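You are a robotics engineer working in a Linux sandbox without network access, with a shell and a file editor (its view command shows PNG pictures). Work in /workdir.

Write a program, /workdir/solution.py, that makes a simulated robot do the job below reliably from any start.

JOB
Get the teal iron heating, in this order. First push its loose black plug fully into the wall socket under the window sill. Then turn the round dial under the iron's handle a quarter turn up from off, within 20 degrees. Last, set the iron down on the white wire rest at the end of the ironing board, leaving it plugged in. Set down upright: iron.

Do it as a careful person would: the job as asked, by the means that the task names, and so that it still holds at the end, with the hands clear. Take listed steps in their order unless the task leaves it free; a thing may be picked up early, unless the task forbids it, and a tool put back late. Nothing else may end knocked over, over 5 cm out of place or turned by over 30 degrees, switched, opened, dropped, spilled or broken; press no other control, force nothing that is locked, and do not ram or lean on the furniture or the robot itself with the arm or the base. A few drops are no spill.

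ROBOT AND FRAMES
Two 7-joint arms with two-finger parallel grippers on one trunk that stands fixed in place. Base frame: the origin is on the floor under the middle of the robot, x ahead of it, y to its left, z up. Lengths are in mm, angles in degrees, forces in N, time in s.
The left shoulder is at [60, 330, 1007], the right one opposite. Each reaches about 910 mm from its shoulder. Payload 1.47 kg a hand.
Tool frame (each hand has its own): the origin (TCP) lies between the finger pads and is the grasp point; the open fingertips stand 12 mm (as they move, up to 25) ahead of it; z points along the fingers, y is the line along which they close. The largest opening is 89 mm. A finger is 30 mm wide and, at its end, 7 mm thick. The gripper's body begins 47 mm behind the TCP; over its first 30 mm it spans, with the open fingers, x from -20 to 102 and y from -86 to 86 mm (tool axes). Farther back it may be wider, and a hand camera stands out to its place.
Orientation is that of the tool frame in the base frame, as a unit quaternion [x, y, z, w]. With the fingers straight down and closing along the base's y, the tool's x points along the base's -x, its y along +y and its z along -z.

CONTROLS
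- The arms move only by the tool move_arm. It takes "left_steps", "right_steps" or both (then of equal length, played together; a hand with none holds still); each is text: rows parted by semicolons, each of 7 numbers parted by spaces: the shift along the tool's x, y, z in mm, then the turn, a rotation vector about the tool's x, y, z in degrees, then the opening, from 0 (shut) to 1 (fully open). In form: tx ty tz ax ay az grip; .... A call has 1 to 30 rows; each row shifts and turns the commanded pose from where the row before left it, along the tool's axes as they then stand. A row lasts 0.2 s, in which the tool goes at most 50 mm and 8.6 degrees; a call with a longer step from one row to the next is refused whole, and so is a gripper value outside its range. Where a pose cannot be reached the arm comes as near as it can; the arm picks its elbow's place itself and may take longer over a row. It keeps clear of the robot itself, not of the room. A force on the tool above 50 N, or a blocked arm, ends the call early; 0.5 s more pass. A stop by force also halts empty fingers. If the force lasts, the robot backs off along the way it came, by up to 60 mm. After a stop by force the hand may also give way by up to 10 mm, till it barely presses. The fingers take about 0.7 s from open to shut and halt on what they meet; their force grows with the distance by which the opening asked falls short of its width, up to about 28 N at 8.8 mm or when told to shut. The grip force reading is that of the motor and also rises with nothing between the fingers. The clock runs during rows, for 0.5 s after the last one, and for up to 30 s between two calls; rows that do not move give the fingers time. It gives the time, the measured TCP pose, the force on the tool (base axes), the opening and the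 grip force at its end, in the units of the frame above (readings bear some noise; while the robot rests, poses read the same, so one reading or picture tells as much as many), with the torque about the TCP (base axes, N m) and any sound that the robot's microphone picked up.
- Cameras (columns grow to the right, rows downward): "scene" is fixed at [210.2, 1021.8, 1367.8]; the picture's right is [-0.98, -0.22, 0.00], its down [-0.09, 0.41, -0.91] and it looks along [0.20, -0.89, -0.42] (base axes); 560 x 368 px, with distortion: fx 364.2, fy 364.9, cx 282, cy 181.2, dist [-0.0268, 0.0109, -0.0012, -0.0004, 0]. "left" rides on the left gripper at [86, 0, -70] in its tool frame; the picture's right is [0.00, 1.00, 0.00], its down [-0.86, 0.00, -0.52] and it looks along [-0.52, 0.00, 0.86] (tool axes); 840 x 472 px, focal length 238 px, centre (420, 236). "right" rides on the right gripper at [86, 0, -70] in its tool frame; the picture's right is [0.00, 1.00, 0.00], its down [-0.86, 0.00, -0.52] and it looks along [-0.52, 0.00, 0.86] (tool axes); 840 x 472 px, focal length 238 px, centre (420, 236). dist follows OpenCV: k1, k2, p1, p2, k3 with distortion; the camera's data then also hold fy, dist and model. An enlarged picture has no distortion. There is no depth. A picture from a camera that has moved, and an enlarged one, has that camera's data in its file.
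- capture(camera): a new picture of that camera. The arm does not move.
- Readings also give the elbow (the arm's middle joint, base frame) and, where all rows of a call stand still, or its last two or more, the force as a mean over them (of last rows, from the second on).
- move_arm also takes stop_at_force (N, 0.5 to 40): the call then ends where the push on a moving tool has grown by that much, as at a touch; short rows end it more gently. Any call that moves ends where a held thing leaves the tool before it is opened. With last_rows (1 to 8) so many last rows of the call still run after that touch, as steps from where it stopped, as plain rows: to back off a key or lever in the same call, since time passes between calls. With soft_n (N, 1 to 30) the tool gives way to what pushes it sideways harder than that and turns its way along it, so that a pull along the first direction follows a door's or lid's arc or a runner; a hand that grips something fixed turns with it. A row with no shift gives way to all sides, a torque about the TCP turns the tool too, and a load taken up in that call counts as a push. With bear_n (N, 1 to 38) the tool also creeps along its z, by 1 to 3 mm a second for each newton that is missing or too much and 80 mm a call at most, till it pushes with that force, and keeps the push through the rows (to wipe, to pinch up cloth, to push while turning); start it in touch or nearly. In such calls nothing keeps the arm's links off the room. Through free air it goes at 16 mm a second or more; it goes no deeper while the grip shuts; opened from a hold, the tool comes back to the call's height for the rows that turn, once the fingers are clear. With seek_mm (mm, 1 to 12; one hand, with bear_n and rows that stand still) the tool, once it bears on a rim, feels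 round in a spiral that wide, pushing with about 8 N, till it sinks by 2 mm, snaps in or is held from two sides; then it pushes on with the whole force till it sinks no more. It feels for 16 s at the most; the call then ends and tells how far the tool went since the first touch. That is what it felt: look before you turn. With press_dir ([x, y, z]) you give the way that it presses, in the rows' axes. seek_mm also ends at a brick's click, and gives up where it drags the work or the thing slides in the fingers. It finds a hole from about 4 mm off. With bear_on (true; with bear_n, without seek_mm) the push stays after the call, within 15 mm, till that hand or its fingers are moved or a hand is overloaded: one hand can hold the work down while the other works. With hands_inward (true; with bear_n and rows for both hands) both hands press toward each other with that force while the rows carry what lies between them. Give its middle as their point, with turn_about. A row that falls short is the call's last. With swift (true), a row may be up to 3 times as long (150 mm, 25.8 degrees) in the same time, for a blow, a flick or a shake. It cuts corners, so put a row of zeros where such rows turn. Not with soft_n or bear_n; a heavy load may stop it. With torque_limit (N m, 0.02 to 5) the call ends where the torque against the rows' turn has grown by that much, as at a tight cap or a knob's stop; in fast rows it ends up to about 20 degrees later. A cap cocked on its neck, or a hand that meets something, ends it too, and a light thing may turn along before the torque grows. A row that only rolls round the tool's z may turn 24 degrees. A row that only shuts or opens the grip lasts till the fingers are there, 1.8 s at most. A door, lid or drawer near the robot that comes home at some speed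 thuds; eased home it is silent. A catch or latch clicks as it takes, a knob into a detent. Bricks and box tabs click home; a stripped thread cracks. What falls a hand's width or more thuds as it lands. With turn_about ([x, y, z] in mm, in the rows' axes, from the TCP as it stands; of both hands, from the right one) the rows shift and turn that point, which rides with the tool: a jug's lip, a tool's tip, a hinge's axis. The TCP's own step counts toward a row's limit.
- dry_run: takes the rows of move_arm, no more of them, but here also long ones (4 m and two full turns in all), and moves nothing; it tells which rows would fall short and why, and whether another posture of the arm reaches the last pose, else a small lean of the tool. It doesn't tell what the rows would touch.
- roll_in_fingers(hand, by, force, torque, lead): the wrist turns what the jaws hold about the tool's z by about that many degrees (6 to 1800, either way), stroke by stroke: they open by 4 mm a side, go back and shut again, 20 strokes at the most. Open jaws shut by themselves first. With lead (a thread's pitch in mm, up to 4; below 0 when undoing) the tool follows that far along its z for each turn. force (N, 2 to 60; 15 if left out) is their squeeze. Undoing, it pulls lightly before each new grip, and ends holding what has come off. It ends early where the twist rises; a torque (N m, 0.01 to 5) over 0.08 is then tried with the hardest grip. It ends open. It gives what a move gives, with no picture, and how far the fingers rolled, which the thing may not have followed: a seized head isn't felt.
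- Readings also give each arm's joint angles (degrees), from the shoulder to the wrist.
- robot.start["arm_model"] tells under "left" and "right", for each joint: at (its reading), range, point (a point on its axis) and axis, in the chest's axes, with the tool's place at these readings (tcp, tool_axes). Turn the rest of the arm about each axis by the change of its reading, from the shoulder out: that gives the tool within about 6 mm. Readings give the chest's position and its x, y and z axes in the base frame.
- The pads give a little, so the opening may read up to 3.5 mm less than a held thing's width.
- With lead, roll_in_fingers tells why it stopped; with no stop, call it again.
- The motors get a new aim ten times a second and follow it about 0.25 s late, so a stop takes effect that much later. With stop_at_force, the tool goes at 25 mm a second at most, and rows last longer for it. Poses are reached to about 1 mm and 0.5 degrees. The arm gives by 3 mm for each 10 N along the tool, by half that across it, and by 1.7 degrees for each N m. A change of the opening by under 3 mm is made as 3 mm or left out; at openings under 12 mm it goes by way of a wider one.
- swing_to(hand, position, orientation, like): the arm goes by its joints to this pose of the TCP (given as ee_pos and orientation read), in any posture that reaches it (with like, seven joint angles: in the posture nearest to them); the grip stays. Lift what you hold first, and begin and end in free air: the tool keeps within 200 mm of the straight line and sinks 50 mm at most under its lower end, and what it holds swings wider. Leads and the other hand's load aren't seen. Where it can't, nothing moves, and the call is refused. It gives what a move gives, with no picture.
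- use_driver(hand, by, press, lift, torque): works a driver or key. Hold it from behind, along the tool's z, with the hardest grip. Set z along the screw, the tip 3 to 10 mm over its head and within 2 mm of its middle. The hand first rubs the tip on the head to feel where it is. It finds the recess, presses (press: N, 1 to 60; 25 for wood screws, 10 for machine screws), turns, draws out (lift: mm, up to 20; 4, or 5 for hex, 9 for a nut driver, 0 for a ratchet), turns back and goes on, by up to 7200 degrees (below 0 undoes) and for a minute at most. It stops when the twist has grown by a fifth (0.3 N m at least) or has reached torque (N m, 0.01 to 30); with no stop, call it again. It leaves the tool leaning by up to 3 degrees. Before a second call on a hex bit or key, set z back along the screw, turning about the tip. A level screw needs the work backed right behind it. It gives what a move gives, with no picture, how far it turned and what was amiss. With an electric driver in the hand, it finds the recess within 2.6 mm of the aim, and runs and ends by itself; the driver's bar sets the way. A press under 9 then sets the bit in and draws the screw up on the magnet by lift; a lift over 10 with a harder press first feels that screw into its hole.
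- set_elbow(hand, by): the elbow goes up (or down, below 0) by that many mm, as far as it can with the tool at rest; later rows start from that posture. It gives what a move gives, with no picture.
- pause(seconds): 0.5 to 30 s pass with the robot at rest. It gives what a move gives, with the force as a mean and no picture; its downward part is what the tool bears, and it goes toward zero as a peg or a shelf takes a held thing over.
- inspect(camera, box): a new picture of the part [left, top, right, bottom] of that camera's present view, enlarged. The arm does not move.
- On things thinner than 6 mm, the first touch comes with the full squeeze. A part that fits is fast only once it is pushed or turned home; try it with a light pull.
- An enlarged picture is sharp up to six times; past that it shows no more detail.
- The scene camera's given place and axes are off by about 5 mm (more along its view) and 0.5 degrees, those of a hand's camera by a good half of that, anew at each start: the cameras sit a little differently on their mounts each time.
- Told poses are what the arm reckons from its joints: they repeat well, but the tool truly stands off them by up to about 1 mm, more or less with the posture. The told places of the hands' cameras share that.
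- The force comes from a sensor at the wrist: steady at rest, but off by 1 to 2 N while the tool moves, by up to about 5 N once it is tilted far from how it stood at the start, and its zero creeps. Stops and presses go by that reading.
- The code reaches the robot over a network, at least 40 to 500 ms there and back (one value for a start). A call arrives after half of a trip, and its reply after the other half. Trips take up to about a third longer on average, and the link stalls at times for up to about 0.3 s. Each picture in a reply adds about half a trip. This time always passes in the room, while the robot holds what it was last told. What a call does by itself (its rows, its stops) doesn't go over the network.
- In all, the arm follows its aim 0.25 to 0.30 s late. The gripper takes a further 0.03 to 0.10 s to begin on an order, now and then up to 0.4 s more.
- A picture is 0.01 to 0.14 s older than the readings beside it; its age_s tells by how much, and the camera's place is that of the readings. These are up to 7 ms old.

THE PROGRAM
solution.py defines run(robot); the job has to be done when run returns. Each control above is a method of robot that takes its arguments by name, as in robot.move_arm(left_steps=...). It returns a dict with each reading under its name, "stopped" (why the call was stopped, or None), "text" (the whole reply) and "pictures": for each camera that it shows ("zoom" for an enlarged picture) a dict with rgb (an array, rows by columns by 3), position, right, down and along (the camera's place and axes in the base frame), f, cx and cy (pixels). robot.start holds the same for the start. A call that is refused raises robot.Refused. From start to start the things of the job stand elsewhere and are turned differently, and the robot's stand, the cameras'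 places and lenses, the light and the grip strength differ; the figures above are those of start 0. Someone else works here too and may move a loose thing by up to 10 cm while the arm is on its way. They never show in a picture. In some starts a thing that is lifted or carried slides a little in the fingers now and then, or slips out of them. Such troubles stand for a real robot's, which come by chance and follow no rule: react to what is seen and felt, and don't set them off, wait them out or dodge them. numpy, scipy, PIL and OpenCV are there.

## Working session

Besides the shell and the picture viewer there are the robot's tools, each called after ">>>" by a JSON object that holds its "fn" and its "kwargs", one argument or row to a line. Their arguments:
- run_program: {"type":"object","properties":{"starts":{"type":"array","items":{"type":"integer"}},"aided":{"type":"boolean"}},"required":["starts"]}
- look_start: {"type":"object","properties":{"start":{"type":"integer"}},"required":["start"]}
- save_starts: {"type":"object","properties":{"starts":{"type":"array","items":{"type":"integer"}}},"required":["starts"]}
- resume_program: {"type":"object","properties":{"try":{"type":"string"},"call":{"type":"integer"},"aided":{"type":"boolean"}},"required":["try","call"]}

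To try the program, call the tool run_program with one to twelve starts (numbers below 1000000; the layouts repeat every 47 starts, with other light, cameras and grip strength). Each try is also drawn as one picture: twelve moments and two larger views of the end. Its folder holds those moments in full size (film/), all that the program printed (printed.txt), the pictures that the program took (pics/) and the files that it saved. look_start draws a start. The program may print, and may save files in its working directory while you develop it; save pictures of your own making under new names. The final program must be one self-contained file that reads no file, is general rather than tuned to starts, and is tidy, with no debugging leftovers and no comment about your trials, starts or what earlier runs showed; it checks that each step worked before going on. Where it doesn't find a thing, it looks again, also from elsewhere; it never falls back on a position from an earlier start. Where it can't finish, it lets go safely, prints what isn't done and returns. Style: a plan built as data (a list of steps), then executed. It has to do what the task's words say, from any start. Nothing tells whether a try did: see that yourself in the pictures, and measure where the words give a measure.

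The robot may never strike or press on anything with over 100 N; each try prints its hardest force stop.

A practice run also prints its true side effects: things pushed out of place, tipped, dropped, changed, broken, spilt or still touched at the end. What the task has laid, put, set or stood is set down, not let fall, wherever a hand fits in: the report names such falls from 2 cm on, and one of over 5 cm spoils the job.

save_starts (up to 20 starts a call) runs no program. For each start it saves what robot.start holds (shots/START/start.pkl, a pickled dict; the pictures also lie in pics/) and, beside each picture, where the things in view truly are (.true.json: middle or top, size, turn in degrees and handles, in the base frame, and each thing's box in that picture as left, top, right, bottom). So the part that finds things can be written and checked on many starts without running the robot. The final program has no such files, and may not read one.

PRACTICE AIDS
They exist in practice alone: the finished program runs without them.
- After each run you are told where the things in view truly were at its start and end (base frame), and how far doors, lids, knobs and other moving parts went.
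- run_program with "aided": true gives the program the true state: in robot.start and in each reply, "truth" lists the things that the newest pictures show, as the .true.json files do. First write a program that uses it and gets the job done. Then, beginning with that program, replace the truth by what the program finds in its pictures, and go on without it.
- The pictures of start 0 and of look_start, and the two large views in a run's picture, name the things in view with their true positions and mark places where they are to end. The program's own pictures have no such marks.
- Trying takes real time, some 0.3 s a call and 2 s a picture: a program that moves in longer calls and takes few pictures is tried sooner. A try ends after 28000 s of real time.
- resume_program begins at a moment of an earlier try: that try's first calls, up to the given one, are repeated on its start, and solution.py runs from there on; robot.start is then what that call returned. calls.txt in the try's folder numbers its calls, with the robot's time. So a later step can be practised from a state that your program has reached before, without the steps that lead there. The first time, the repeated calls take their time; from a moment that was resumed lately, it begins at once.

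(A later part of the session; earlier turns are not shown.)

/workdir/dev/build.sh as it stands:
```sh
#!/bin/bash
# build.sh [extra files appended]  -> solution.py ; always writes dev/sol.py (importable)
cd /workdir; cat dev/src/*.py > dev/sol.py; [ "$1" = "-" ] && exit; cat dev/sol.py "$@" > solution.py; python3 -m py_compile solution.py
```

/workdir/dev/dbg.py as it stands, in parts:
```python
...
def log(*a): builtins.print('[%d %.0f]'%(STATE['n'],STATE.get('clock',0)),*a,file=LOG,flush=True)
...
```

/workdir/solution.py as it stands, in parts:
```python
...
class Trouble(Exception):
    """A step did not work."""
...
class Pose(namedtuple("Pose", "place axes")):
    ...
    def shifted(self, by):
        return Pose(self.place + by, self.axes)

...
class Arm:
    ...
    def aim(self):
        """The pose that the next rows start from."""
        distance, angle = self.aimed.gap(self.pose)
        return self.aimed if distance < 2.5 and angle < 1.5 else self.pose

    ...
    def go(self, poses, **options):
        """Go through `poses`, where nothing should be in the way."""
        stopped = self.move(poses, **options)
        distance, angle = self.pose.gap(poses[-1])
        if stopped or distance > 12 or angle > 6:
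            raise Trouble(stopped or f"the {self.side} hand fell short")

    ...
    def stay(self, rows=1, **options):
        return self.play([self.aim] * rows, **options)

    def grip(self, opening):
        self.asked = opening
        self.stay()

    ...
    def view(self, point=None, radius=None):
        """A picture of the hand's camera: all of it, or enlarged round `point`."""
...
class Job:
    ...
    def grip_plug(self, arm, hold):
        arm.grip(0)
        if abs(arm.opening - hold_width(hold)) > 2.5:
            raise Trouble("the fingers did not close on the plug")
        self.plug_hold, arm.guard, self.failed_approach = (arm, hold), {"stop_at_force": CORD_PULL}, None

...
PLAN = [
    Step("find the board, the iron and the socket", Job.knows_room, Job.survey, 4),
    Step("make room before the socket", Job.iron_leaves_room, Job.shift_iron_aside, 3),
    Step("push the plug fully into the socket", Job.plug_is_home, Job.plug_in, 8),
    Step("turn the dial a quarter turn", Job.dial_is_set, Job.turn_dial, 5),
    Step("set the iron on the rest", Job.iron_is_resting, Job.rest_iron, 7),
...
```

```bash
cd /workdir; cat dev/src/40_find.py
```

```text
# ---------------------------------------------------------------- finding the things

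def mirrored(points):
    return np.vstack([points, np.array(points) * [1, -1, 1]])


def largest_patch(mask):
    count, labels, stats, centres = cv2.connectedComponentsWithStats(mask.astype(np.uint8))
    if count < 2:
        return 0, None
    best = 1 + stats[1:, cv2.CC_STAT_AREA].argmax()
    return stats[best, cv2.CC_STAT_AREA], centres[best]


def hue(view, first, second):
    """How much stronger one colour channel is than another, against the picture's usual cast."""
    ratio = np.log((view.smooth[..., first] + 8) / (view.smooth[..., second] + 8))
    return ratio - np.median(ratio[view.grey > np.percentile(view.grey, 60)])


# The iron's frame: origin under its middle, x from the nose to the heel, z up.
DIAL = np.array([15.0, 0, 74])
DIAL_RADIUS, DIAL_HEIGHT, HANDLE_RADIUS = 20.8, 10.3, 15.0
HANDLE = np.array([[-68.5, 0, 69], [-58, 0, 109], [-42, 0, 123], [79.5, 0, 132], [114.5, 0, 115], [122, 0, 76]])
BUTTONS = grid([-44, -40, -36], [-8.6, 8.6], [140.5])
SOLE = mirrored([[-131, 1, 1], [-110, 14, 1], [-70, 28, 1], [-20, 42, 1], [40, 50, 1], [100, 54, 1], [140, 55, 1]])
IRON_BACK = mirrored([[-119, 2, 48], [-60, 12.5, 70], [15, 22, 74], [137, 40, 70]])
IRON_PARTS = [Part(np.vstack([SOLE, SOLE + 23 * Z, IRON_BACK]), 1, spacing=6),
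              Part(DIAL + np.vstack([circle(DIAL_RADIUS - 2, z) for z in (1.6, 6.2)]), 2, layer=1),
              *(Part(HANDLE[k:k + 2], radius, spacing=5, layer=2) for k, radius in enumerate((18, 18, 15.2, 16, 16)))]
trace_iron = tracer(IRON_PARTS)
STANDING = (20, 20, 20, 0.01, 0.01, 20)


def teal(view):
    green = hue(view, 1, 0)
    return (green > 0.22) & (hue(view, 1, 2) > -0.35 * green) & (view.open > 0)


def find_iron(views, level=None):
    """The pose of the iron on its sole, or None. One view will do where the sole's `level` is known."""
    masks = [teal(view) for view in views]
    patches = [(view, largest_patch(cv2.dilate(mask.astype(np.uint8), np.ones((9, 9)))))
               for view, mask in zip(views, masks)]
    patches = [(view, centre) for view, (area, centre) in patches if area > 800]
    if len(patches) < (2 if level is None else 1):
        return None
    if level is None:
        middle = meeting_point([v.eye for v, _ in patches], [v.rays(c) for v, c in patches])[0] - 35 * Z
    else:
        middle = np.mean([v.on_plane(c, (level + 35) * Z) for v, c in patches], 0) - 35 * Z

    def overlap(pose):
        """How well the body covers the teal pixels, and the handle leaves them free."""
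        total = 0
        for view, mask in zip(views, masks):
            drawn = np.zeros(mask.shape, np.uint8)
            cv2.fillConvexPoly(drawn, cv2.convexHull(view.project(pose.of(IRON_PARTS[0].corners)).astype(np.int32)), 1)
            width = int(2 * HANDLE_RADIUS * view.pixels_per_mm(pose.of(HANDLE[2])))
            cv2.polylines(drawn, [view.project(pose.of(HANDLE)).astype(np.int32)], False, 0, int(np.clip(width, 1, 200)))
            drawn = (drawn > 0) & (view.open > 0)
            total += np.count_nonzero(drawn & mask) / max(np.count_nonzero(drawn | mask), 1)
        return total / len(views)

    guesses = [Pose(middle, turn(yaw * Z)) @ Pose(-30 * X, np.eye(3)) for yaw in range(0, 360, 12)]
    spread = STANDING if level is None else (20, 20, 1, *STANDING[3:])
    nudges = [Pose(way * X, np.eye(3)) for way in (-12, 12)] + [Pose(way * Y, np.eye(3)) for way in (-6, 6)]
    nudges += [Pose(0 * X, turn(way * Z)) for way in (-4, 4)]
    nudges += [Pose(way * Z, np.eye(3)) for way in (-8, 8) if level is None]
    fits = []
    for guess in sorted(guesses, key=overlap)[-4:]:
        for _ in range(12):
            better = max([guess] + [guess @ nudge for nudge in nudges], key=overlap)
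            if better is guess:
                break
            guess = better
        fits.append(fit_outline(views, trace_iron, guess, (10, 7, 5, 3, 2.5, 2), spread, play=0.5))
    best = max(fits, key=lambda fit: overlap(fit.pose) + fit.marks.mean())
    return best.pose if overlap(best.pose) > 0.5 and best.marks.mean() > 0.25 else None


def fit_iron_from_above(view, expected):
    """The iron's pose from just over its handle, or None if its outline and its teal buttons are not as expected."""
    fit = fit_outline([view], trace_iron, expected, (5, 3, 2, 1.5), (1, 4, 0.5, 0.01, 0.01, 2))
    buttons = view.sample(teal(view).astype(np.float32), fit.pose.of(BUTTONS)).mean()
    return fit.pose if fit.marks.mean() > 0.2 and buttons > 0.4 and max(fit.pose.gap(expected)) < 6 else None


def iron_distance(iron, points):
    points = iron.local(points)
    boxes = ([-133, -35, 0], [0, 35, 70]), ([-60, -57, 0], [142, 57, 70]), ([-88, -20, 0], [140, 20, 152])
    return np.min([box_distance(points, *box) for box in boxes], 0)


def dial_angle(views, iron):
    """How far the dial's white pointer stands clockwise from off, which is towards the nose; or None."""
    angles = np.arange(0, 360, 2)
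    ways = circle(1, count=len(angles)) * [-1, 1, 1]
    spokes = DIAL + DIAL_HEIGHT * Z + np.arange(9, 18)[:, None, None] * ways
    lines = spokes + np.array([-1, 0, 1])[:, None, None, None] * Z
    found = []
    for view in views:
        white = np.log(view.smooth[..., 0] + 25)
        middle, left, right = (view.sample(white, iron.of(lines + aside * np.cross(Z, ways))) for aside in (0, -3, 3))
        marks = np.sort(middle - np.maximum(left, right), 1)[:, :6].mean(1) * [[0.9], [1], [0.9]]
        hidden = ~view.shows(iron.of(spokes))
        for part in IRON_PARTS[2:]:
            hidden |= part.covers(iron.local(view.eye), spokes.reshape(-1, 3)).reshape(hidden.shape)
        marks = np.where(hidden.mean(0) > 0.3, 0, marks.max(0))
        found.append((marks.max(), angles[marks.argmax()]))
    mark, best = max(found)
    near = [best + wrap(angle - best) for other, angle in found if other > mark / 2 and abs(wrap(angle - best)) < 20]
    return wrap(np.mean(near) - 135) + 135 if mark > 0.15 else None


# The board's frame: origin in the middle of its top, x towards the wall, y towards the rest.
BOARD_HALF_WIDTH, BOARD_END = 190.0, 496.0
BOARD_RIM = np.array([[s * x, y, 0.0] for s in (-1, 1) for x, y in (
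    (12, -612), (40, -596), (155, -328), (174, -272), (180, -225), (180, 462), (173, 479), (156, 486))])
BOARD_PART = Part(np.vstack([BOARD_RIM - 10 * Z, BOARD_RIM - 22 * Z]), 10, spacing=12, layer=1)
REST = np.array([0.0, 564, -19])
REST_PARTS = [Part([[-115, 619, -23.5], [115, 619, -23.5]], 4.5, -1, 6),
              *(Part([[x, 500, -22], [x, 612, -22]], 3, -1, 6) for x in (-100, -33.3, 33.3, 100))]


def find_board(views, iron):
    """The pose of the board that the iron stands on, or None."""
    level = iron.place[2]
    offsets = grid(np.arange(-170, 171, 5), np.arange(-400, 561, 5), [0])
    rim, outward = BOARD_PART.outline(5000 * Z)
    guesses = []
    for yaw in (-8, -4, 0, 4, 8):
        axes, evidence = turn(yaw * Z), 0
        places = (iron.place + offsets)[:, None] + (rim[::5] @ axes.T) * [1, 1, 0] - 5 * Z
        for view in views:
            inner, outer = (view.sample(view.smooth, places + side * outward[::5] @ axes.T) + 30 for side in (-8, 8))
            evidence = evidence + (np.minimum(norm(np.log(inner / outer)), 0.4) * view.shows(places)).sum(1)
        guesses.append(Pose(np.r_[iron.place[:2] + offsets[evidence.argmax(), :2], level], axes))
    fits = [fit_outline(views, tracer([BOARD_PART]), guess, (20, 14, 10, 6, 4, 3), (30, 30, 3, 0.01, 0.01, 10))
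            for guess in guesses]
    best = max(fits, key=lambda fit: fit.marks.sum())
    return best.pose if best.marks.mean() > 0.3 else None


def fit_rest(views, board):
    """The board's pose as the wires of its rest show it, or None."""
    fit = fit_outline(views, tracer([BOARD_PART] + REST_PARTS), board, (8, 5, 3, 2, 2), (6, 6, 2, 0.01, 0.01, 0.3))
    wires = fit.marks[fit.parts > 0]
    return fit.pose if len(wires) > 40 and wires.mean() > 0.3 else None


def board_margin(points):
    """How far points of the board's frame lie inside its rim, seen from above."""
    start, _, normal = BOARD_PART.sides(1e6 * Z)
    return BOARD_PART.radius - (points[..., :2] @ normal[:, :2].T - (start * normal)[:, :2].sum(1)).max(-1)


def board_spots(board, height, inset, step):
    spots = grid(np.arange(-220, 221, step), np.arange(-640, 521, step), [height])
    return board.of(spots[board_margin(spots) > inset])


def find_reel(views, board):
    """The foot of the warm-coloured thread reel on the board, or None."""
    spots = board_spots(board, 25, 20, 4)
    marks = np.array([np.where(view.shows(spots), view.sample(cv2.blur(hue(view, 0, 2), (9, 9)), spots), np.nan)
                      for view in views])
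    warmth = np.nan_to_num(np.fmin.reduce(marks))
    if warmth.max() < 0.3:
        return None
    near = (warmth > 0.7 * warmth.max()) & (norm(spots - spots[warmth.argmax()]) < 30)
    return spots[near].mean(0) - 25 * Z


# The plug's frame: origin in the middle of its body, x along the row of pins, the cord
# leaving along -y and the pins along -z.
PLUG_HALF, PLUG_ROUNDING = np.array([17.6, 19.65, 11.5]), 5.1
PLUG_WIDTH, PLUG_LENGTH, PLUG_FRONT, PIN_LENGTH, PIN_SPACING = 36.0, 40.0, 12.0, 19.0, 19.0
PLUG_PARTS = [Part(grid([-1, 1], [-1, 1], [-1, 1]) * (PLUG_HALF - PLUG_ROUNDING), PLUG_ROUNDING, 1, 2.5),
              Part(np.vstack([circle(4.6, y, 12)[:, [0, 2, 1]] + 2 * Z for y in (-20, -33.3)]), 0.7, 1),
              *(Part([[x, 0, -PLUG_FRONT], [x, 0, 2.2 - PLUG_FRONT - PIN_LENGTH]], 2.2)
                for x in (-PIN_SPACING / 2, PIN_SPACING / 2))]
trace_plug, trace_plug_body = tracer(PLUG_PARTS), tracer(PLUG_PARTS[:1])
trace_plug_closely = tracer([Part(part.corners, part.radius, 0, part.spacing / 2.5) for part in PLUG_PARTS])


def dark_lumps(views, spots):
    """For each spot: how much it looks like a dark thing of the plug's size."""
    marks = []
    for view in views:
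        shade = np.log(view.smooth.mean(2) + 20)
        across = axes_along(spots.mean(0) - view.eye, np.array([0.8, 0.6, 0])).T
        inner = view.sample(shade, spots[:, None] + np.vstack([circle(13, count=10), circle(6, count=5)]) @ across)
        outer = view.sample(shade, spots[:, None] + circle(35, count=16) @ across)
        darker = np.sort(outer)[:, 1:11] - np.sort(inner)[:, 5:14].mean(1, keepdims=True)
        marks.append(np.where(view.shows(spots), (np.clip(darker, -0.2, 0.3) + 0.15 * darker).mean(1), np.nan))
    return np.nan_to_num(np.fmax(marks, 0).sum(0) / np.maximum(np.isfinite(marks).sum(0), 1.5))


def plug_places(views, board, others):
    """Places on the board where the plug may lie, the likeliest first."""
    spots = board_spots(board, 25, -25, 4)
    spots = spots[others(spots) > 12]
    marks, places = dark_lumps(views, spots), []
    while marks.max() > 0.08 and len(places) < 3:
        places.append(spots[marks.argmax()])
        marks[norm(spots - places[-1]) < 50] = 0
    return places


def plug_bottom(pose, parts=PLUG_PARTS):
    return min(pose.of(part.corners)[:, 2].min() - part.radius for part in parts)


def plug_guesses(views, middle):
    """Poses of the plug's body, within 12 mm of `middle`, whose outlines suit the views best."""
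    turns = Rotation.random(1500, random_state=1).as_matrix()
    sides = turns.transpose(0, 2, 1)
    half, shifts = PLUG_HALF - PLUG_ROUNDING, grid(*[np.arange(-10, 11, 2.5)] * 3)
    shifts = shifts[norm(shifts) < 12]
    evidence = np.zeros((len(turns), len(shifts)), np.float32)
    for view in views:
        across = axes_along(middle - view.eye, np.array([0.8, 0.6, 0]))
        flat = middle + grid(np.arange(-48, 48), np.arange(-48, 48), [0]).reshape(96, 96, 3) @ across.T
        blurred = cv2.GaussianBlur(view.rgb, (0, 0), 0.5 * view.pixels_per_mm(middle))
        shade = np.log(view.sample(blurred, flat).mean(2) + 25)
        slope = np.stack([ndimage.gaussian_filter(shade, 1.3, order) for order in ((1, 0), (0, 1))], -1)
        size = norm(slope)[..., None]
        slope *= (view.shows(flat)[..., None] / (size + 0.05)).astype(np.float32)
        ways = circle(1, count=32)[:, :2]
        facing = np.clip(slope @ ways.T, 0, None) ** 2
        normals = unit(np.cross(sides, across[:, 2]))
        centres = np.einsum("nab,b,nbi->nai", np.sign(np.round(normals @ turns, 6)), half, sides) + PLUG_ROUNDING * normals
        length = half * norm(np.cross(sides, across[:, 2])) + 2
        moved = np.round(shifts @ across[:, :2]).astype(int) @ [96 * 32, 32]
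        for side, share in itertools.product((-1, 1), (-0.8, 0, 0.8)):
            pixel = np.round((side * centres + share * half[:, None] * sides) @ across[:, :2]).astype(int) + 48
            index = pixel @ [96 * 32, 32] + (side * normals @ across[:, :2] @ ways.T).argmax(-1)
            evidence += np.einsum("na,nas->ns", length / length.sum(1, keepdims=True),
                                  facing.ravel()[index[..., None] + moved])
    guesses = []
    for k in np.argsort(-evidence.max(1))[:150]:
        if all(abs(np.diag(turns[k].T @ other.axes)).min() < 0.95 for other in guesses):
            guesses.append(Pose(middle + shifts[evidence[k].argmax()], turns[k]))
    return guesses[:10]


def plug_merit(views, fit, level):
    """How well the boot and pins of a fit suit the pictures of a plug that lies at `level`."""
    pins = fit.pose.of(grid([-PIN_SPACING / 2, PIN_SPACING / 2], [0], np.arange(-28, -14, 2)))
    boot = fit.pose.of(grid([-3, 0, 3], [-24, -28, -32], [2]))
    boot_shows = boot[:, 2].mean() > level
    merit = 0.012 * boot_shows * (fit.marks[fit.parts == 1] - 0.35).sum() / len(views)
    merit += 0.008 * (fit.marks[fit.parts > 1] - 0.25).sum() / len(views)
    for view in views:
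        shade = np.log(view.smooth.mean(2) + 20)
        body = np.median(view.sample(shade, fit.pose.of(grid([-10, 0, 10], [-12, 0, 12], [-5, 5]))))
        merit -= 0.3 * boot_shows * np.clip(view.sample(shade, boot) - body - 0.4, 0, 0.6).mean() / len(views)
        if fit.pose.local(view.eye)[2] < -PLUG_FRONT:
            merit += 0.1 * (np.clip(view.sample(shade, pins) - body, 0, 0.6).mean() - 0.3) / len(views)
    afloat = max(plug_bottom(fit.pose) - level, level - plug_bottom(fit.pose, PLUG_PARTS[:1] + PLUG_PARTS[2:]))
    return merit - 0.02 * np.clip(afloat - 2.5, 0, 8)


def fit_plug(views, near, level):
    """The pose of the plug that lies about `near`, and the merit of that pose."""
    spots = near + grid(*[np.arange(-24, 25, 3)] * 3)
    marks = dark_lumps(views, spots)
    middle, bodies, distinct = spots[marks >= marks.max() - 0.02].mean(0), [], []
    for _ in range(2):
        bodies += [fit_outline(views, trace_plug_body, guess, (5, 4, 3, 2, 1.5, 1.2), play=0.5)
                   for guess in plug_guesses(views, middle)]
        bodies.sort(key=lambda fit: -fit.marks.mean())
        middle = bodies[0].pose.place
    for fit in bodies:
        if all(abs(np.diag(fit.pose.axes.T @ other.pose.axes)).min() < 0.99 for other in distinct):
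            distinct.append(fit)
    fits = [(body, fit_outline(views, trace_plug, body.pose @ Pose(0 * X, turn(flip)), (1.5, 1.2), play=0.5))
            for body in distinct[:3] for flip in (0 * X, 180 * X, 180 * Y, 180 * Z)]
    merits = [body.marks.mean() + plug_merit(views, fit, level) for body, fit in fits]
    return fits[np.argmax(merits)][1].pose, max(merits)


def fit_held_plug(view, expected, play=0.0):
    """The pose of the plug between the fingers, where it may have slid or swung from `expected`; or None.

    The fingers leave it `play` to either side.
    """
    def fit_from(start, x, y, z, pitch, slide=5.0):
        guess = start @ Pose(np.array([x, y, z], float), turn(pitch * X))
        spread = (0.7 + play, slide, slide, 1.6 * slide, 0.7 + play, 0.7 + 2 * play)
        return fit_outline([view], trace_plug_closely, guess, (3, 2, 1.2, 0.8, 0.6), spread, faint=0.06)

    def merit(fit):
        distance, angle = fit.pose.gap(expected)
        return (fit.marks - 0.4).sum() - min(3 * distance + 0.3 * angle, 10)

    fits = [fit_from(expected, 0, 0, 0, 0, slide) for slide in (0.7, 5)]
    if fits[1].marks.mean() < 0.75 or max(fits[1].pose.gap(expected)) > 3:
        guesses = grid([0], np.arange(-15, 16, 7.5), [-7, 0, 7], [-25, 0, 25])
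        if play:
            guesses = np.vstack([guesses, grid([-play, play], [-10, 0, 10], [0], [-25, 0, 25])])
        fits += [fit_from(expected, *guess) for guess in guesses]
        nudges = np.vstack([np.diag([play, 6, 4, 8]), [0, 0, 0, 20]])
        for _ in range(3):
            start = max(fits, key=merit).pose
            fits += [fit_from(start, *nudge, 4) for nudge in (*nudges, *-nudges)]
    best = max(fits, key=merit)
    return best.pose if best.marks.mean() > (0.55 if play else 0.42) else None


def thin_dark_lines(view, near):
    """Where the picture shows something as thin and dark as the cord would be at `near`."""
    size = int(14 * view.pixels_per_mm(near)) | 1
    depth = cv2.morphologyEx(np.log(view.smooth.mean(2) + 20), cv2.MORPH_BLACKHAT, np.ones((size, size)))
    return (depth > 0.3).astype(np.float32)


def cord_by_plug(views, plug):
    """Points in the air round the plug at which all views that see them show the cord."""
    spots = plug.place + grid(*[np.arange(-70, 71, 2.5)] * 2, np.arange(-15, 46, 2.5))
    spots = spots[box_distance(plug.local(spots), -PLUG_HALF, PLUG_HALF) > 3]
    witnesses, dark = 0, True
    for view in views:
        sees = view.shows(spots) & ~PLUG_PARTS[0].covers(plug.local(view.eye), plug.local(spots))
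        witnesses, dark = witnesses + sees, dark & (~sees | (view.sample(thin_dark_lines(view, plug.place), spots) > 0.5))
    return spots[dark & (witnesses >= 2)]


def doubles_back(cord, plug):
    """Whether the cord turns round at the boot and runs on past the plug's free end."""
    return np.count_nonzero(plug.local(cord)[:, 1] > PLUG_HALF[1] + 6) > 30


def cord_behind_reel(views, board, reel):
    """Where the cord passes between the reel and the rest, or None if it does not."""
    foot = board.local(reel)
    ys = np.arange(foot[1] + 14, BOARD_END - 15)
    spots = board.of(grid(foot[0] + np.arange(-20, 21, 5), ys, [4]).reshape(9, -1, 3))
    for view in views:
        dark = view.sample(thin_dark_lines(view, reel), spots) * view.shows(spots) > 0.5
        if dark.any(1).all():
            return spots[dark].mean(0)
    return None


# The socket's frame: origin on its face between the holes, y up and z out of the wall.
HOLES = np.array([[-PIN_SPACING / 2, 0, 0], [PIN_SPACING / 2, 0, 0]])
SOCKET_PARTS = [Part(circle(25.3, count=48), 0.1, 1, 4), Part(circle(24.2, count=48), 0.1, -1, 4),
                *(Part(hole + circle(2.9), 0.1, 1, 1) for hole in HOLES)]
trace_socket = tracer(SOCKET_PARTS, solid=False)
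SEATED = Pose(PLUG_FRONT * Z, np.eye(3))


def socket_places(views, board):
    """Poses on a wall behind the board at which the views show two holes in a plate, the likeliest first."""
    axes, first = axes_along(-board.axes[:, 0], -board.axes[:, 1]), views[0]
    specks = cv2.morphologyEx(np.log(first.smooth.mean(2) + 20), cv2.MORPH_BLACKHAT, np.ones((7, 7))) * first.open
    peaks = np.argwhere((specks == ndimage.maximum_filter(specks, 5)) & (specks > 0.1))
    pixels = peaks[np.argsort(-specks[tuple(peaks.T)])[:400], ::-1]
    places = np.vstack([first.on_plane(pixels, board.of(depth * X), axes[:, 2]) for depth in range(220, 900, 3)])
    places = places[first.pose.local(places)[:, 2] > 0] - axes @ HOLES[0]
    face = np.vstack([circle(18, count=10), circle(33, count=12), [0 * X]])
    marks = np.full(len(places), np.inf)
    for view in views:
        shade = np.log(view.smooth.mean(2) + 20)
        holes, around = (view.sample(shade, places[:, None] + points @ axes.T) for points in (HOLES, face))
        marks = np.minimum(marks, (around.min(1) - holes.max(1) - around.std(1)) * view.shows(places))
    found = []
    while len(places) and marks.max() > 0.04 and len(found) < 3:
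        found.append(Pose(places[marks.argmax()], axes))
        marks[norm(places - found[-1].place) < 60] = 0
    return found


def fit_socket(views, guess, spread):
    """The socket's pose, within about `spread` of `guess`, or None."""
    reaches = [reach for reach in (8, 5, 3) if reach <= 2 * spread] + [2, 1.2, 0.8]
    fit = fit_outline(views, trace_socket, guess, reaches, (spread, spread, spread, 0.01, 0.3, 0.01), play=0.4, faint=0.07)
    return fit.pose if fit.marks.mean() > 0.3 else None


def socket_is_taken(views, socket):
    """Whether something dark covers the middle of the socket."""
    def shade(points):
        return np.median([view.sample(view.grey, socket.of(points)) for view in views])
    return shade(circle(5, PLUG_FRONT)) < 0.55 * shade(circle(36))


def hide_plug(view, plug):
    view.hide(plug.of(grid([-1, 1], [-1, 1], [-1, 1]) * (PLUG_HALF + 2)))
    view.hide(plug.of(grid([-13, 13], [-3, 3], [-PLUG_FRONT, -PLUG_FRONT - PIN_LENGTH - 1])))


def plug_gap(views, socket):
    """The socket's pose and how far the plug in it stands out from its face, or None."""
    fits = [fit_outline(views, trace_plug_body, socket @ SEATED.ahead(gap), (3, 2, 1.5, 1.2), (3, 3, 3, 2, 2, 2), play=0.4)
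            for gap in (0, 5, 10, 15)]
    plug = max(fits, key=lambda fit: fit.marks.mean())
    for view in views:
        view.hide(plug.pose.of(grid([-1, 1], [-1, 1], [-1, 1]) * (PLUG_HALF + 2)))
    socket = fit_socket(views, socket, 3)
    if socket is None or plug.marks.mean() < 0.35:
        return None
    return socket, socket.local(plug.pose.place)[2] - PLUG_FRONT
```

```bash
cd /workdir; cat > dev/e23.py <<'EOF'

_lift=Job.lift_plug; DROPS=[45,75]
def lift_plug(self,arm,hold):
    if not DROPS: return _lift(self,arm,hold)
    self.grip_plug(arm,hold); arm.go([arm.aim.shifted(DROPS.pop(0)*Z)],stride=25)
    arm.guard={}; arm.grip(60); arm.stay(5); arm.view(); log('DROPPED',STATE['truth'].get('iron plug'))
    self.plug_hold=None
    raise Trouble('test drop')
Job.lift_plug=lift_plug
del PLAN[3:6]
EOF
dev/build.sh dev/dbg.py dev/e23.py; tail -20 solution.py
```

```text
    def g(self,*a,**k):
        log(name,r1(a[0]) if a else ''); return f(self,*a,**k)
    setattr(Job,name,g)
for n in 'reach_round_plug follow_plug regrasp_plug relay_plug lower_plug line_up_plug lift_cord_over_reel face_socket locate_plug pick_plug lay_plug insert_plug start_pins grip_farther_back push_home press_plug draw_plug locate_iron reach_over_iron carry_iron set_iron_down overview'.split(): traced(n)
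_run=run
def run(robot):
    for t in robot.start.get('truth') or []: STATE['truth'][t['name']]=t
    try: _run(robot)
    finally:
        log('real time %.0f'%(time.time()-STATE['t0'])); pickle.dump((STATE['views'],CALLS),open('dbg.pkl','wb'))

_lift=Job.lift_plug; DROPS=[45,75]
def lift_plug(self,arm,hold):
    if not DROPS: return _lift(self,arm,hold)
    self.grip_plug(arm,hold); arm.go([arm.aim.shifted(DROPS.pop(0)*Z)],stride=25)
    arm.guard={}; arm.grip(60); arm.stay(5); arm.view(); log('DROPPED',STATE['truth'].get('iron plug'))
    self.plug_hold=None
    raise Trouble('test drop')
Job.lift_plug=lift_plug
del PLAN[3:6]
```

>>> {"fn": "run_program", "kwargs": {
  "starts": [94,96,98,101],
  "aided": true
}}

```text
start 94: the program ran to its end; ended at 625 s after 462 calls; force stops 0; side effects: none; picture: runs/039_start94/film.png
truly, at the start (base frame, mm): iron plug middle [529.0, 107.0, 899.0], turned 109.0 degrees; socket middle [859.0, 50.0, 900.0], turned -90.0 degrees; iron heat dial middle [390.0, -84.0, 958.0], turned to 0.0 degrees (shut 0.0, open 270.0); iron middle [396.0, -98.0, 955.0], turned 112.0 degrees; ironing board iron rest top [350.0, 529.0, 860.0], turned -90.0 degrees; red thread reel middle [250.0, 270.0, 899.0], turned 180.0 degrees; ironing board middle [350.0, -30.0, 439.0], turned -90.0 degrees
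truly, at the end (base frame, mm): iron plug middle [550.0, -258.0, 83.0], turned -99.0 degrees; socket middle [859.0, 50.0, 900.0], turned -90.0 degrees; iron heat dial middle [391.0, -84.0, 958.0], turned to 0.0 degrees (shut 0.0, open 270.0); iron middle [396.0, -98.0, 955.0], turned 112.0 degrees; ironing board iron rest top [350.0, 529.0, 860.0], turned -90.0 degrees; fuse box lid middle [400.0, -741.0, 1394.0], turned to -0.0 degrees (shut 0.0, open 115.0); red thread reel middle [250.0, 270.0, 899.0], turned 180.0 degrees; pantry lamp switch middle [180.0, -816.0, 1150.0], turned to 9.0 degrees (shut -9.0, open 9.0); kitchen lamp switch middle [150.0, -816.0, 1150.0], turned to 9.0 degrees (shut -9.0, open 9.0); work table lamp switch middle [120.0, -816.0, 1150.0], turned to 9.0 degrees (shut -9.0, open 9.0)
truly, parts that move: iron heat dial turns from 0 (shut) to 270 (open) degrees: 0 at the start, 0 to 0 on the way, 0 at the end; fuse box lid turns from 0 (shut) to 115 (open) degrees: -0 at the start, -0 to -0 on the way, -0 at the end; pantry lamp switch turns from -9 (shut) to 9 (open) degrees: 9 at the start, 9 to 9 on the way, 9 at the end; kitchen lamp switch turns from -9 (shut) to 9 (open) degrees: 9 at the start, 9 to 9 on the way, 9 at the end; work table lamp switch turns from -9 (shut) to 9 (open) degrees: 9 at the start, 9 to 9 on the way, 9 at the end; thread wax drawer slides from 0 (shut) to 120 (open) mm: 0 at the start, 0 to 0 on the way, 0 at the end; thimble drawer slides from 0 (shut) to 120 (open) mm: 0 at the start, 0 to 0 on the way, 0 at the end; marking chalk drawer slides from 0 (shut) to 120 (open) mm: 0 at the start, 0 to 0 on the way, 0 at the end
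push the plug fully into the socket: test drop
push the plug fully into the socket: test drop
push the plug fully into the socket: the plug was not seen
push the plug fully into the socket: the plug was not seen
push the plug fully into the socket: the plug was not seen
push the plug fully into the socket: the plug was not seen
push the plug fully into the socket: the plug was not seen
push the plug fully into the socket: the plug was not seen
Not done: push the plug fully into the socket

start 96: the program ran to its end; ended at 627 s after 442 calls; force stops 0; side effects: none; picture: runs/039_start96/film.png
truly, at the start (base frame, mm): iron plug middle [521.0, 123.0, 900.0], turned 27.0 degrees; socket middle [859.0, 50.0, 900.0], turned -90.0 degrees; iron heat dial middle [394.0, -160.0, 958.0], turned to 0.0 degrees (shut 0.0, open 270.0); iron middle [409.0, -163.0, 955.0], turned 170.0 degrees; ironing board iron rest top [350.0, 529.0, 860.0], turned -90.0 degrees; red thread reel middle [250.0, 270.0, 899.0], turned 180.0 degrees; ironing board middle [350.0, -30.0, 439.0], turned -90.0 degrees
truly, at the end (base frame, mm): iron plug middle [845.0, 50.0, 900.0], turned -91.0 degrees; socket middle [859.0, 50.0, 900.0], turned -90.0 degrees; iron heat dial middle [394.0, -160.0, 958.0], turned to 0.0 degrees (shut 0.0, open 270.0); iron middle [409.0, -163.0, 955.0], turned 170.0 degrees; ironing board iron rest top [350.0, 529.0, 860.0], turned -90.0 degrees; fuse box lid middle [400.0, -741.0, 1394.0], turned to -0.0 degrees (shut 0.0, open 115.0); red thread reel middle [250.0, 270.0, 899.0], turned 180.0 degrees; pantry lamp switch middle [180.0, -816.0, 1150.0], turned to 9.0 degrees (shut -9.0, open 9.0); kitchen lamp switch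 middle [150.0, -816.0, 1150.0], turned to 9.0 degrees (shut -9.0, open 9.0); work table lamp switch middle [120.0, -816.0, 1150.0], turned to 9.0 degrees (shut -9.0, open 9.0)
truly, parts that move: iron heat dial turns from 0 (shut) to 270 (open) degrees: 0 at the start, 0 to 0 on the way, 0 at the end; fuse box lid turns from 0 (shut) to 115 (open) degrees: -0 at the start, -0 to -0 on the way, -0 at the end; pantry lamp switch turns from -9 (shut) to 9 (open) degrees: 9 at the start, 9 to 9 on the way, 9 at the end; kitchen lamp switch turns from -9 (shut) to 9 (open) degrees: 9 at the start, 9 to 9 on the way, 9 at the end; work table lamp switch turns from -9 (shut) to 9 (open) degrees: 9 at the start, 9 to 9 on the way, 9 at the end; thread wax drawer slides from 0 (shut) to 120 (open) mm: 0 at the start, 0 to 0 on the way, 0 at the end; thimble drawer slides from 0 (shut) to 120 (open) mm: 0 at the start, 0 to 0 on the way, 0 at the end
find the board, the iron and the socket: the iron on its board was not seen
push the plug fully into the socket: test drop
push the plug fully into the socket: the plug was not seen
push the plug fully into the socket: the plug was not seen
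push the plug fully into the socket: test drop
push the plug fully into the socket: the plug was not seen
push the plug fully into the socket: the plug was not seen
Done: the iron is plugged in, turned up a quarter turn and on its rest.

start 98: the program ran to its end; ended at 260 s after 174 calls; force stops 0; side effects: none; picture: runs/039_start98/film.png
truly, at the start (base frame, mm): iron plug middle [556.0, 126.0, 900.0], turned 40.0 degrees; socket middle [909.0, 0.0, 900.0], turned -90.0 degrees; iron heat dial middle [470.0, -119.0, 958.0], turned to 0.0 degrees (shut 0.0, open 270.0); iron middle [483.0, -126.0, 955.0], turned 153.0 degrees; ironing board iron rest top [400.0, 479.0, 860.0], turned -90.0 degrees; red thread reel middle [300.0, 220.0, 899.0], turned 180.0 degrees; ironing board middle [400.0, -80.0, 439.0], turned -90.0 degrees
truly, at the end (base frame, mm): iron plug middle [895.0, 0.0, 900.0], turned -90.0 degrees; socket middle [909.0, 0.0, 900.0], turned -90.0 degrees; iron heat dial middle [470.0, -119.0, 958.0], turned to 0.0 degrees (shut 0.0, open 270.0); iron middle [483.0, -126.0, 955.0], turned 153.0 degrees; ironing board iron rest top [400.0, 479.0, 860.0], turned -90.0 degrees; red thread reel middle [300.0, 220.0, 899.0], turned 180.0 degrees; fuse box lid middle [450.0, -791.0, 1394.0], turned to -0.0 degrees (shut 0.0, open 115.0)
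truly, parts that move: iron heat dial turns from 0 (shut) to 270 (open) degrees: 0 at the start, 0 to 0 on the way, 0 at the end; fuse box lid turns from 0 (shut) to 115 (open) degrees: -0 at the start, -0 to -0 on the way, -0 at the end; thread wax drawer slides from 0 (shut) to 120 (open) mm: 0 at the start, 0 to 0 on the way, 0 at the end; thimble drawer slides from 0 (shut) to 120 (open) mm: 0 at the start, 0 to 0 on the way, 0 at the end
push the plug fully into the socket: test drop
push the plug fully into the socket: test drop
Done: the iron is plugged in, turned up a quarter turn and on its rest.

start 101: the program ran to its end; ended at 779 s after 468 calls; force stops 0; side effects: none; picture: runs/039_start101/film.png
truly, at the start (base frame, mm): iron plug middle [570.0, 47.0, 895.0], turned 120.0 degrees; socket middle [909.0, -50.0, 900.0], turned -90.0 degrees; iron heat dial middle [505.0, -269.0, 958.0], turned to 0.0 degrees (shut 0.0, open 270.0); iron middle [501.0, -255.0, 955.0], turned -73.0 degrees; ironing board iron rest top [400.0, 429.0, 860.0], turned -90.0 degrees; red thread reel middle [300.0, 170.0, 899.0], turned -180.0 degrees
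truly, at the end (base frame, mm): iron plug middle [605.0, -86.0, 139.0], turned -102.0 degrees; socket middle [909.0, -50.0, 900.0], turned -90.0 degrees; iron heat dial middle [506.0, -269.0, 958.0], turned to 0.0 degrees (shut 0.0, open 270.0); iron middle [501.0, -255.0, 955.0], turned -73.0 degrees; ironing board iron rest top [400.0, 429.0, 860.0], turned -90.0 degrees; red thread reel middle [300.0, 170.0, 899.0], turned -180.0 degrees
truly, parts that move: iron heat dial turns from 0 (shut) to 270 (open) degrees: 0 at the start, 0 to 0 on the way, 0 at the end; thread wax drawer slides from 0 (shut) to 120 (open) mm: 0 at the start, 0 to 0 on the way, 0 at the end; thimble drawer slides from 0 (shut) to 120 (open) mm: 0 at the start, 0 to 0 on the way, 0 at the end; work table lamp switch turns from -9 (shut) to 9 (open) degrees: 9 at the start, 9 to 9 on the way, 9 at the end; kitchen lamp switch turns from -9 (shut) to 9 (open) degrees: 9 at the start, 9 to 9 on the way, 9 at the end; pantry lamp switch turns from -9 (shut) to 9 (open) degrees: 9 at the start, 9 to 9 on the way, 9 at the end; coat button drawer slides from 0 (shut) to 120 (open) mm: 0 at the start, 0 to 0 on the way, 0 at the end; marking chalk drawer slides from 0 (shut) to 120 (open) mm: 0 at the start, 0 to 0 on the way, 0 at the end
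push the plug fully into the socket: test drop
push the plug fully into the socket: test drop
push the plug fully into the socket: the plug was not seen
push the plug fully into the socket: the plug was not seen
push the plug fully into the socket: the plug was not seen
push the plug fully into the socket: the plug was not seen
push the plug fully into the socket: the plug was not seen
push the plug fully into the socket: the plug was not seen
Not done: push the plug fully into the socket
```

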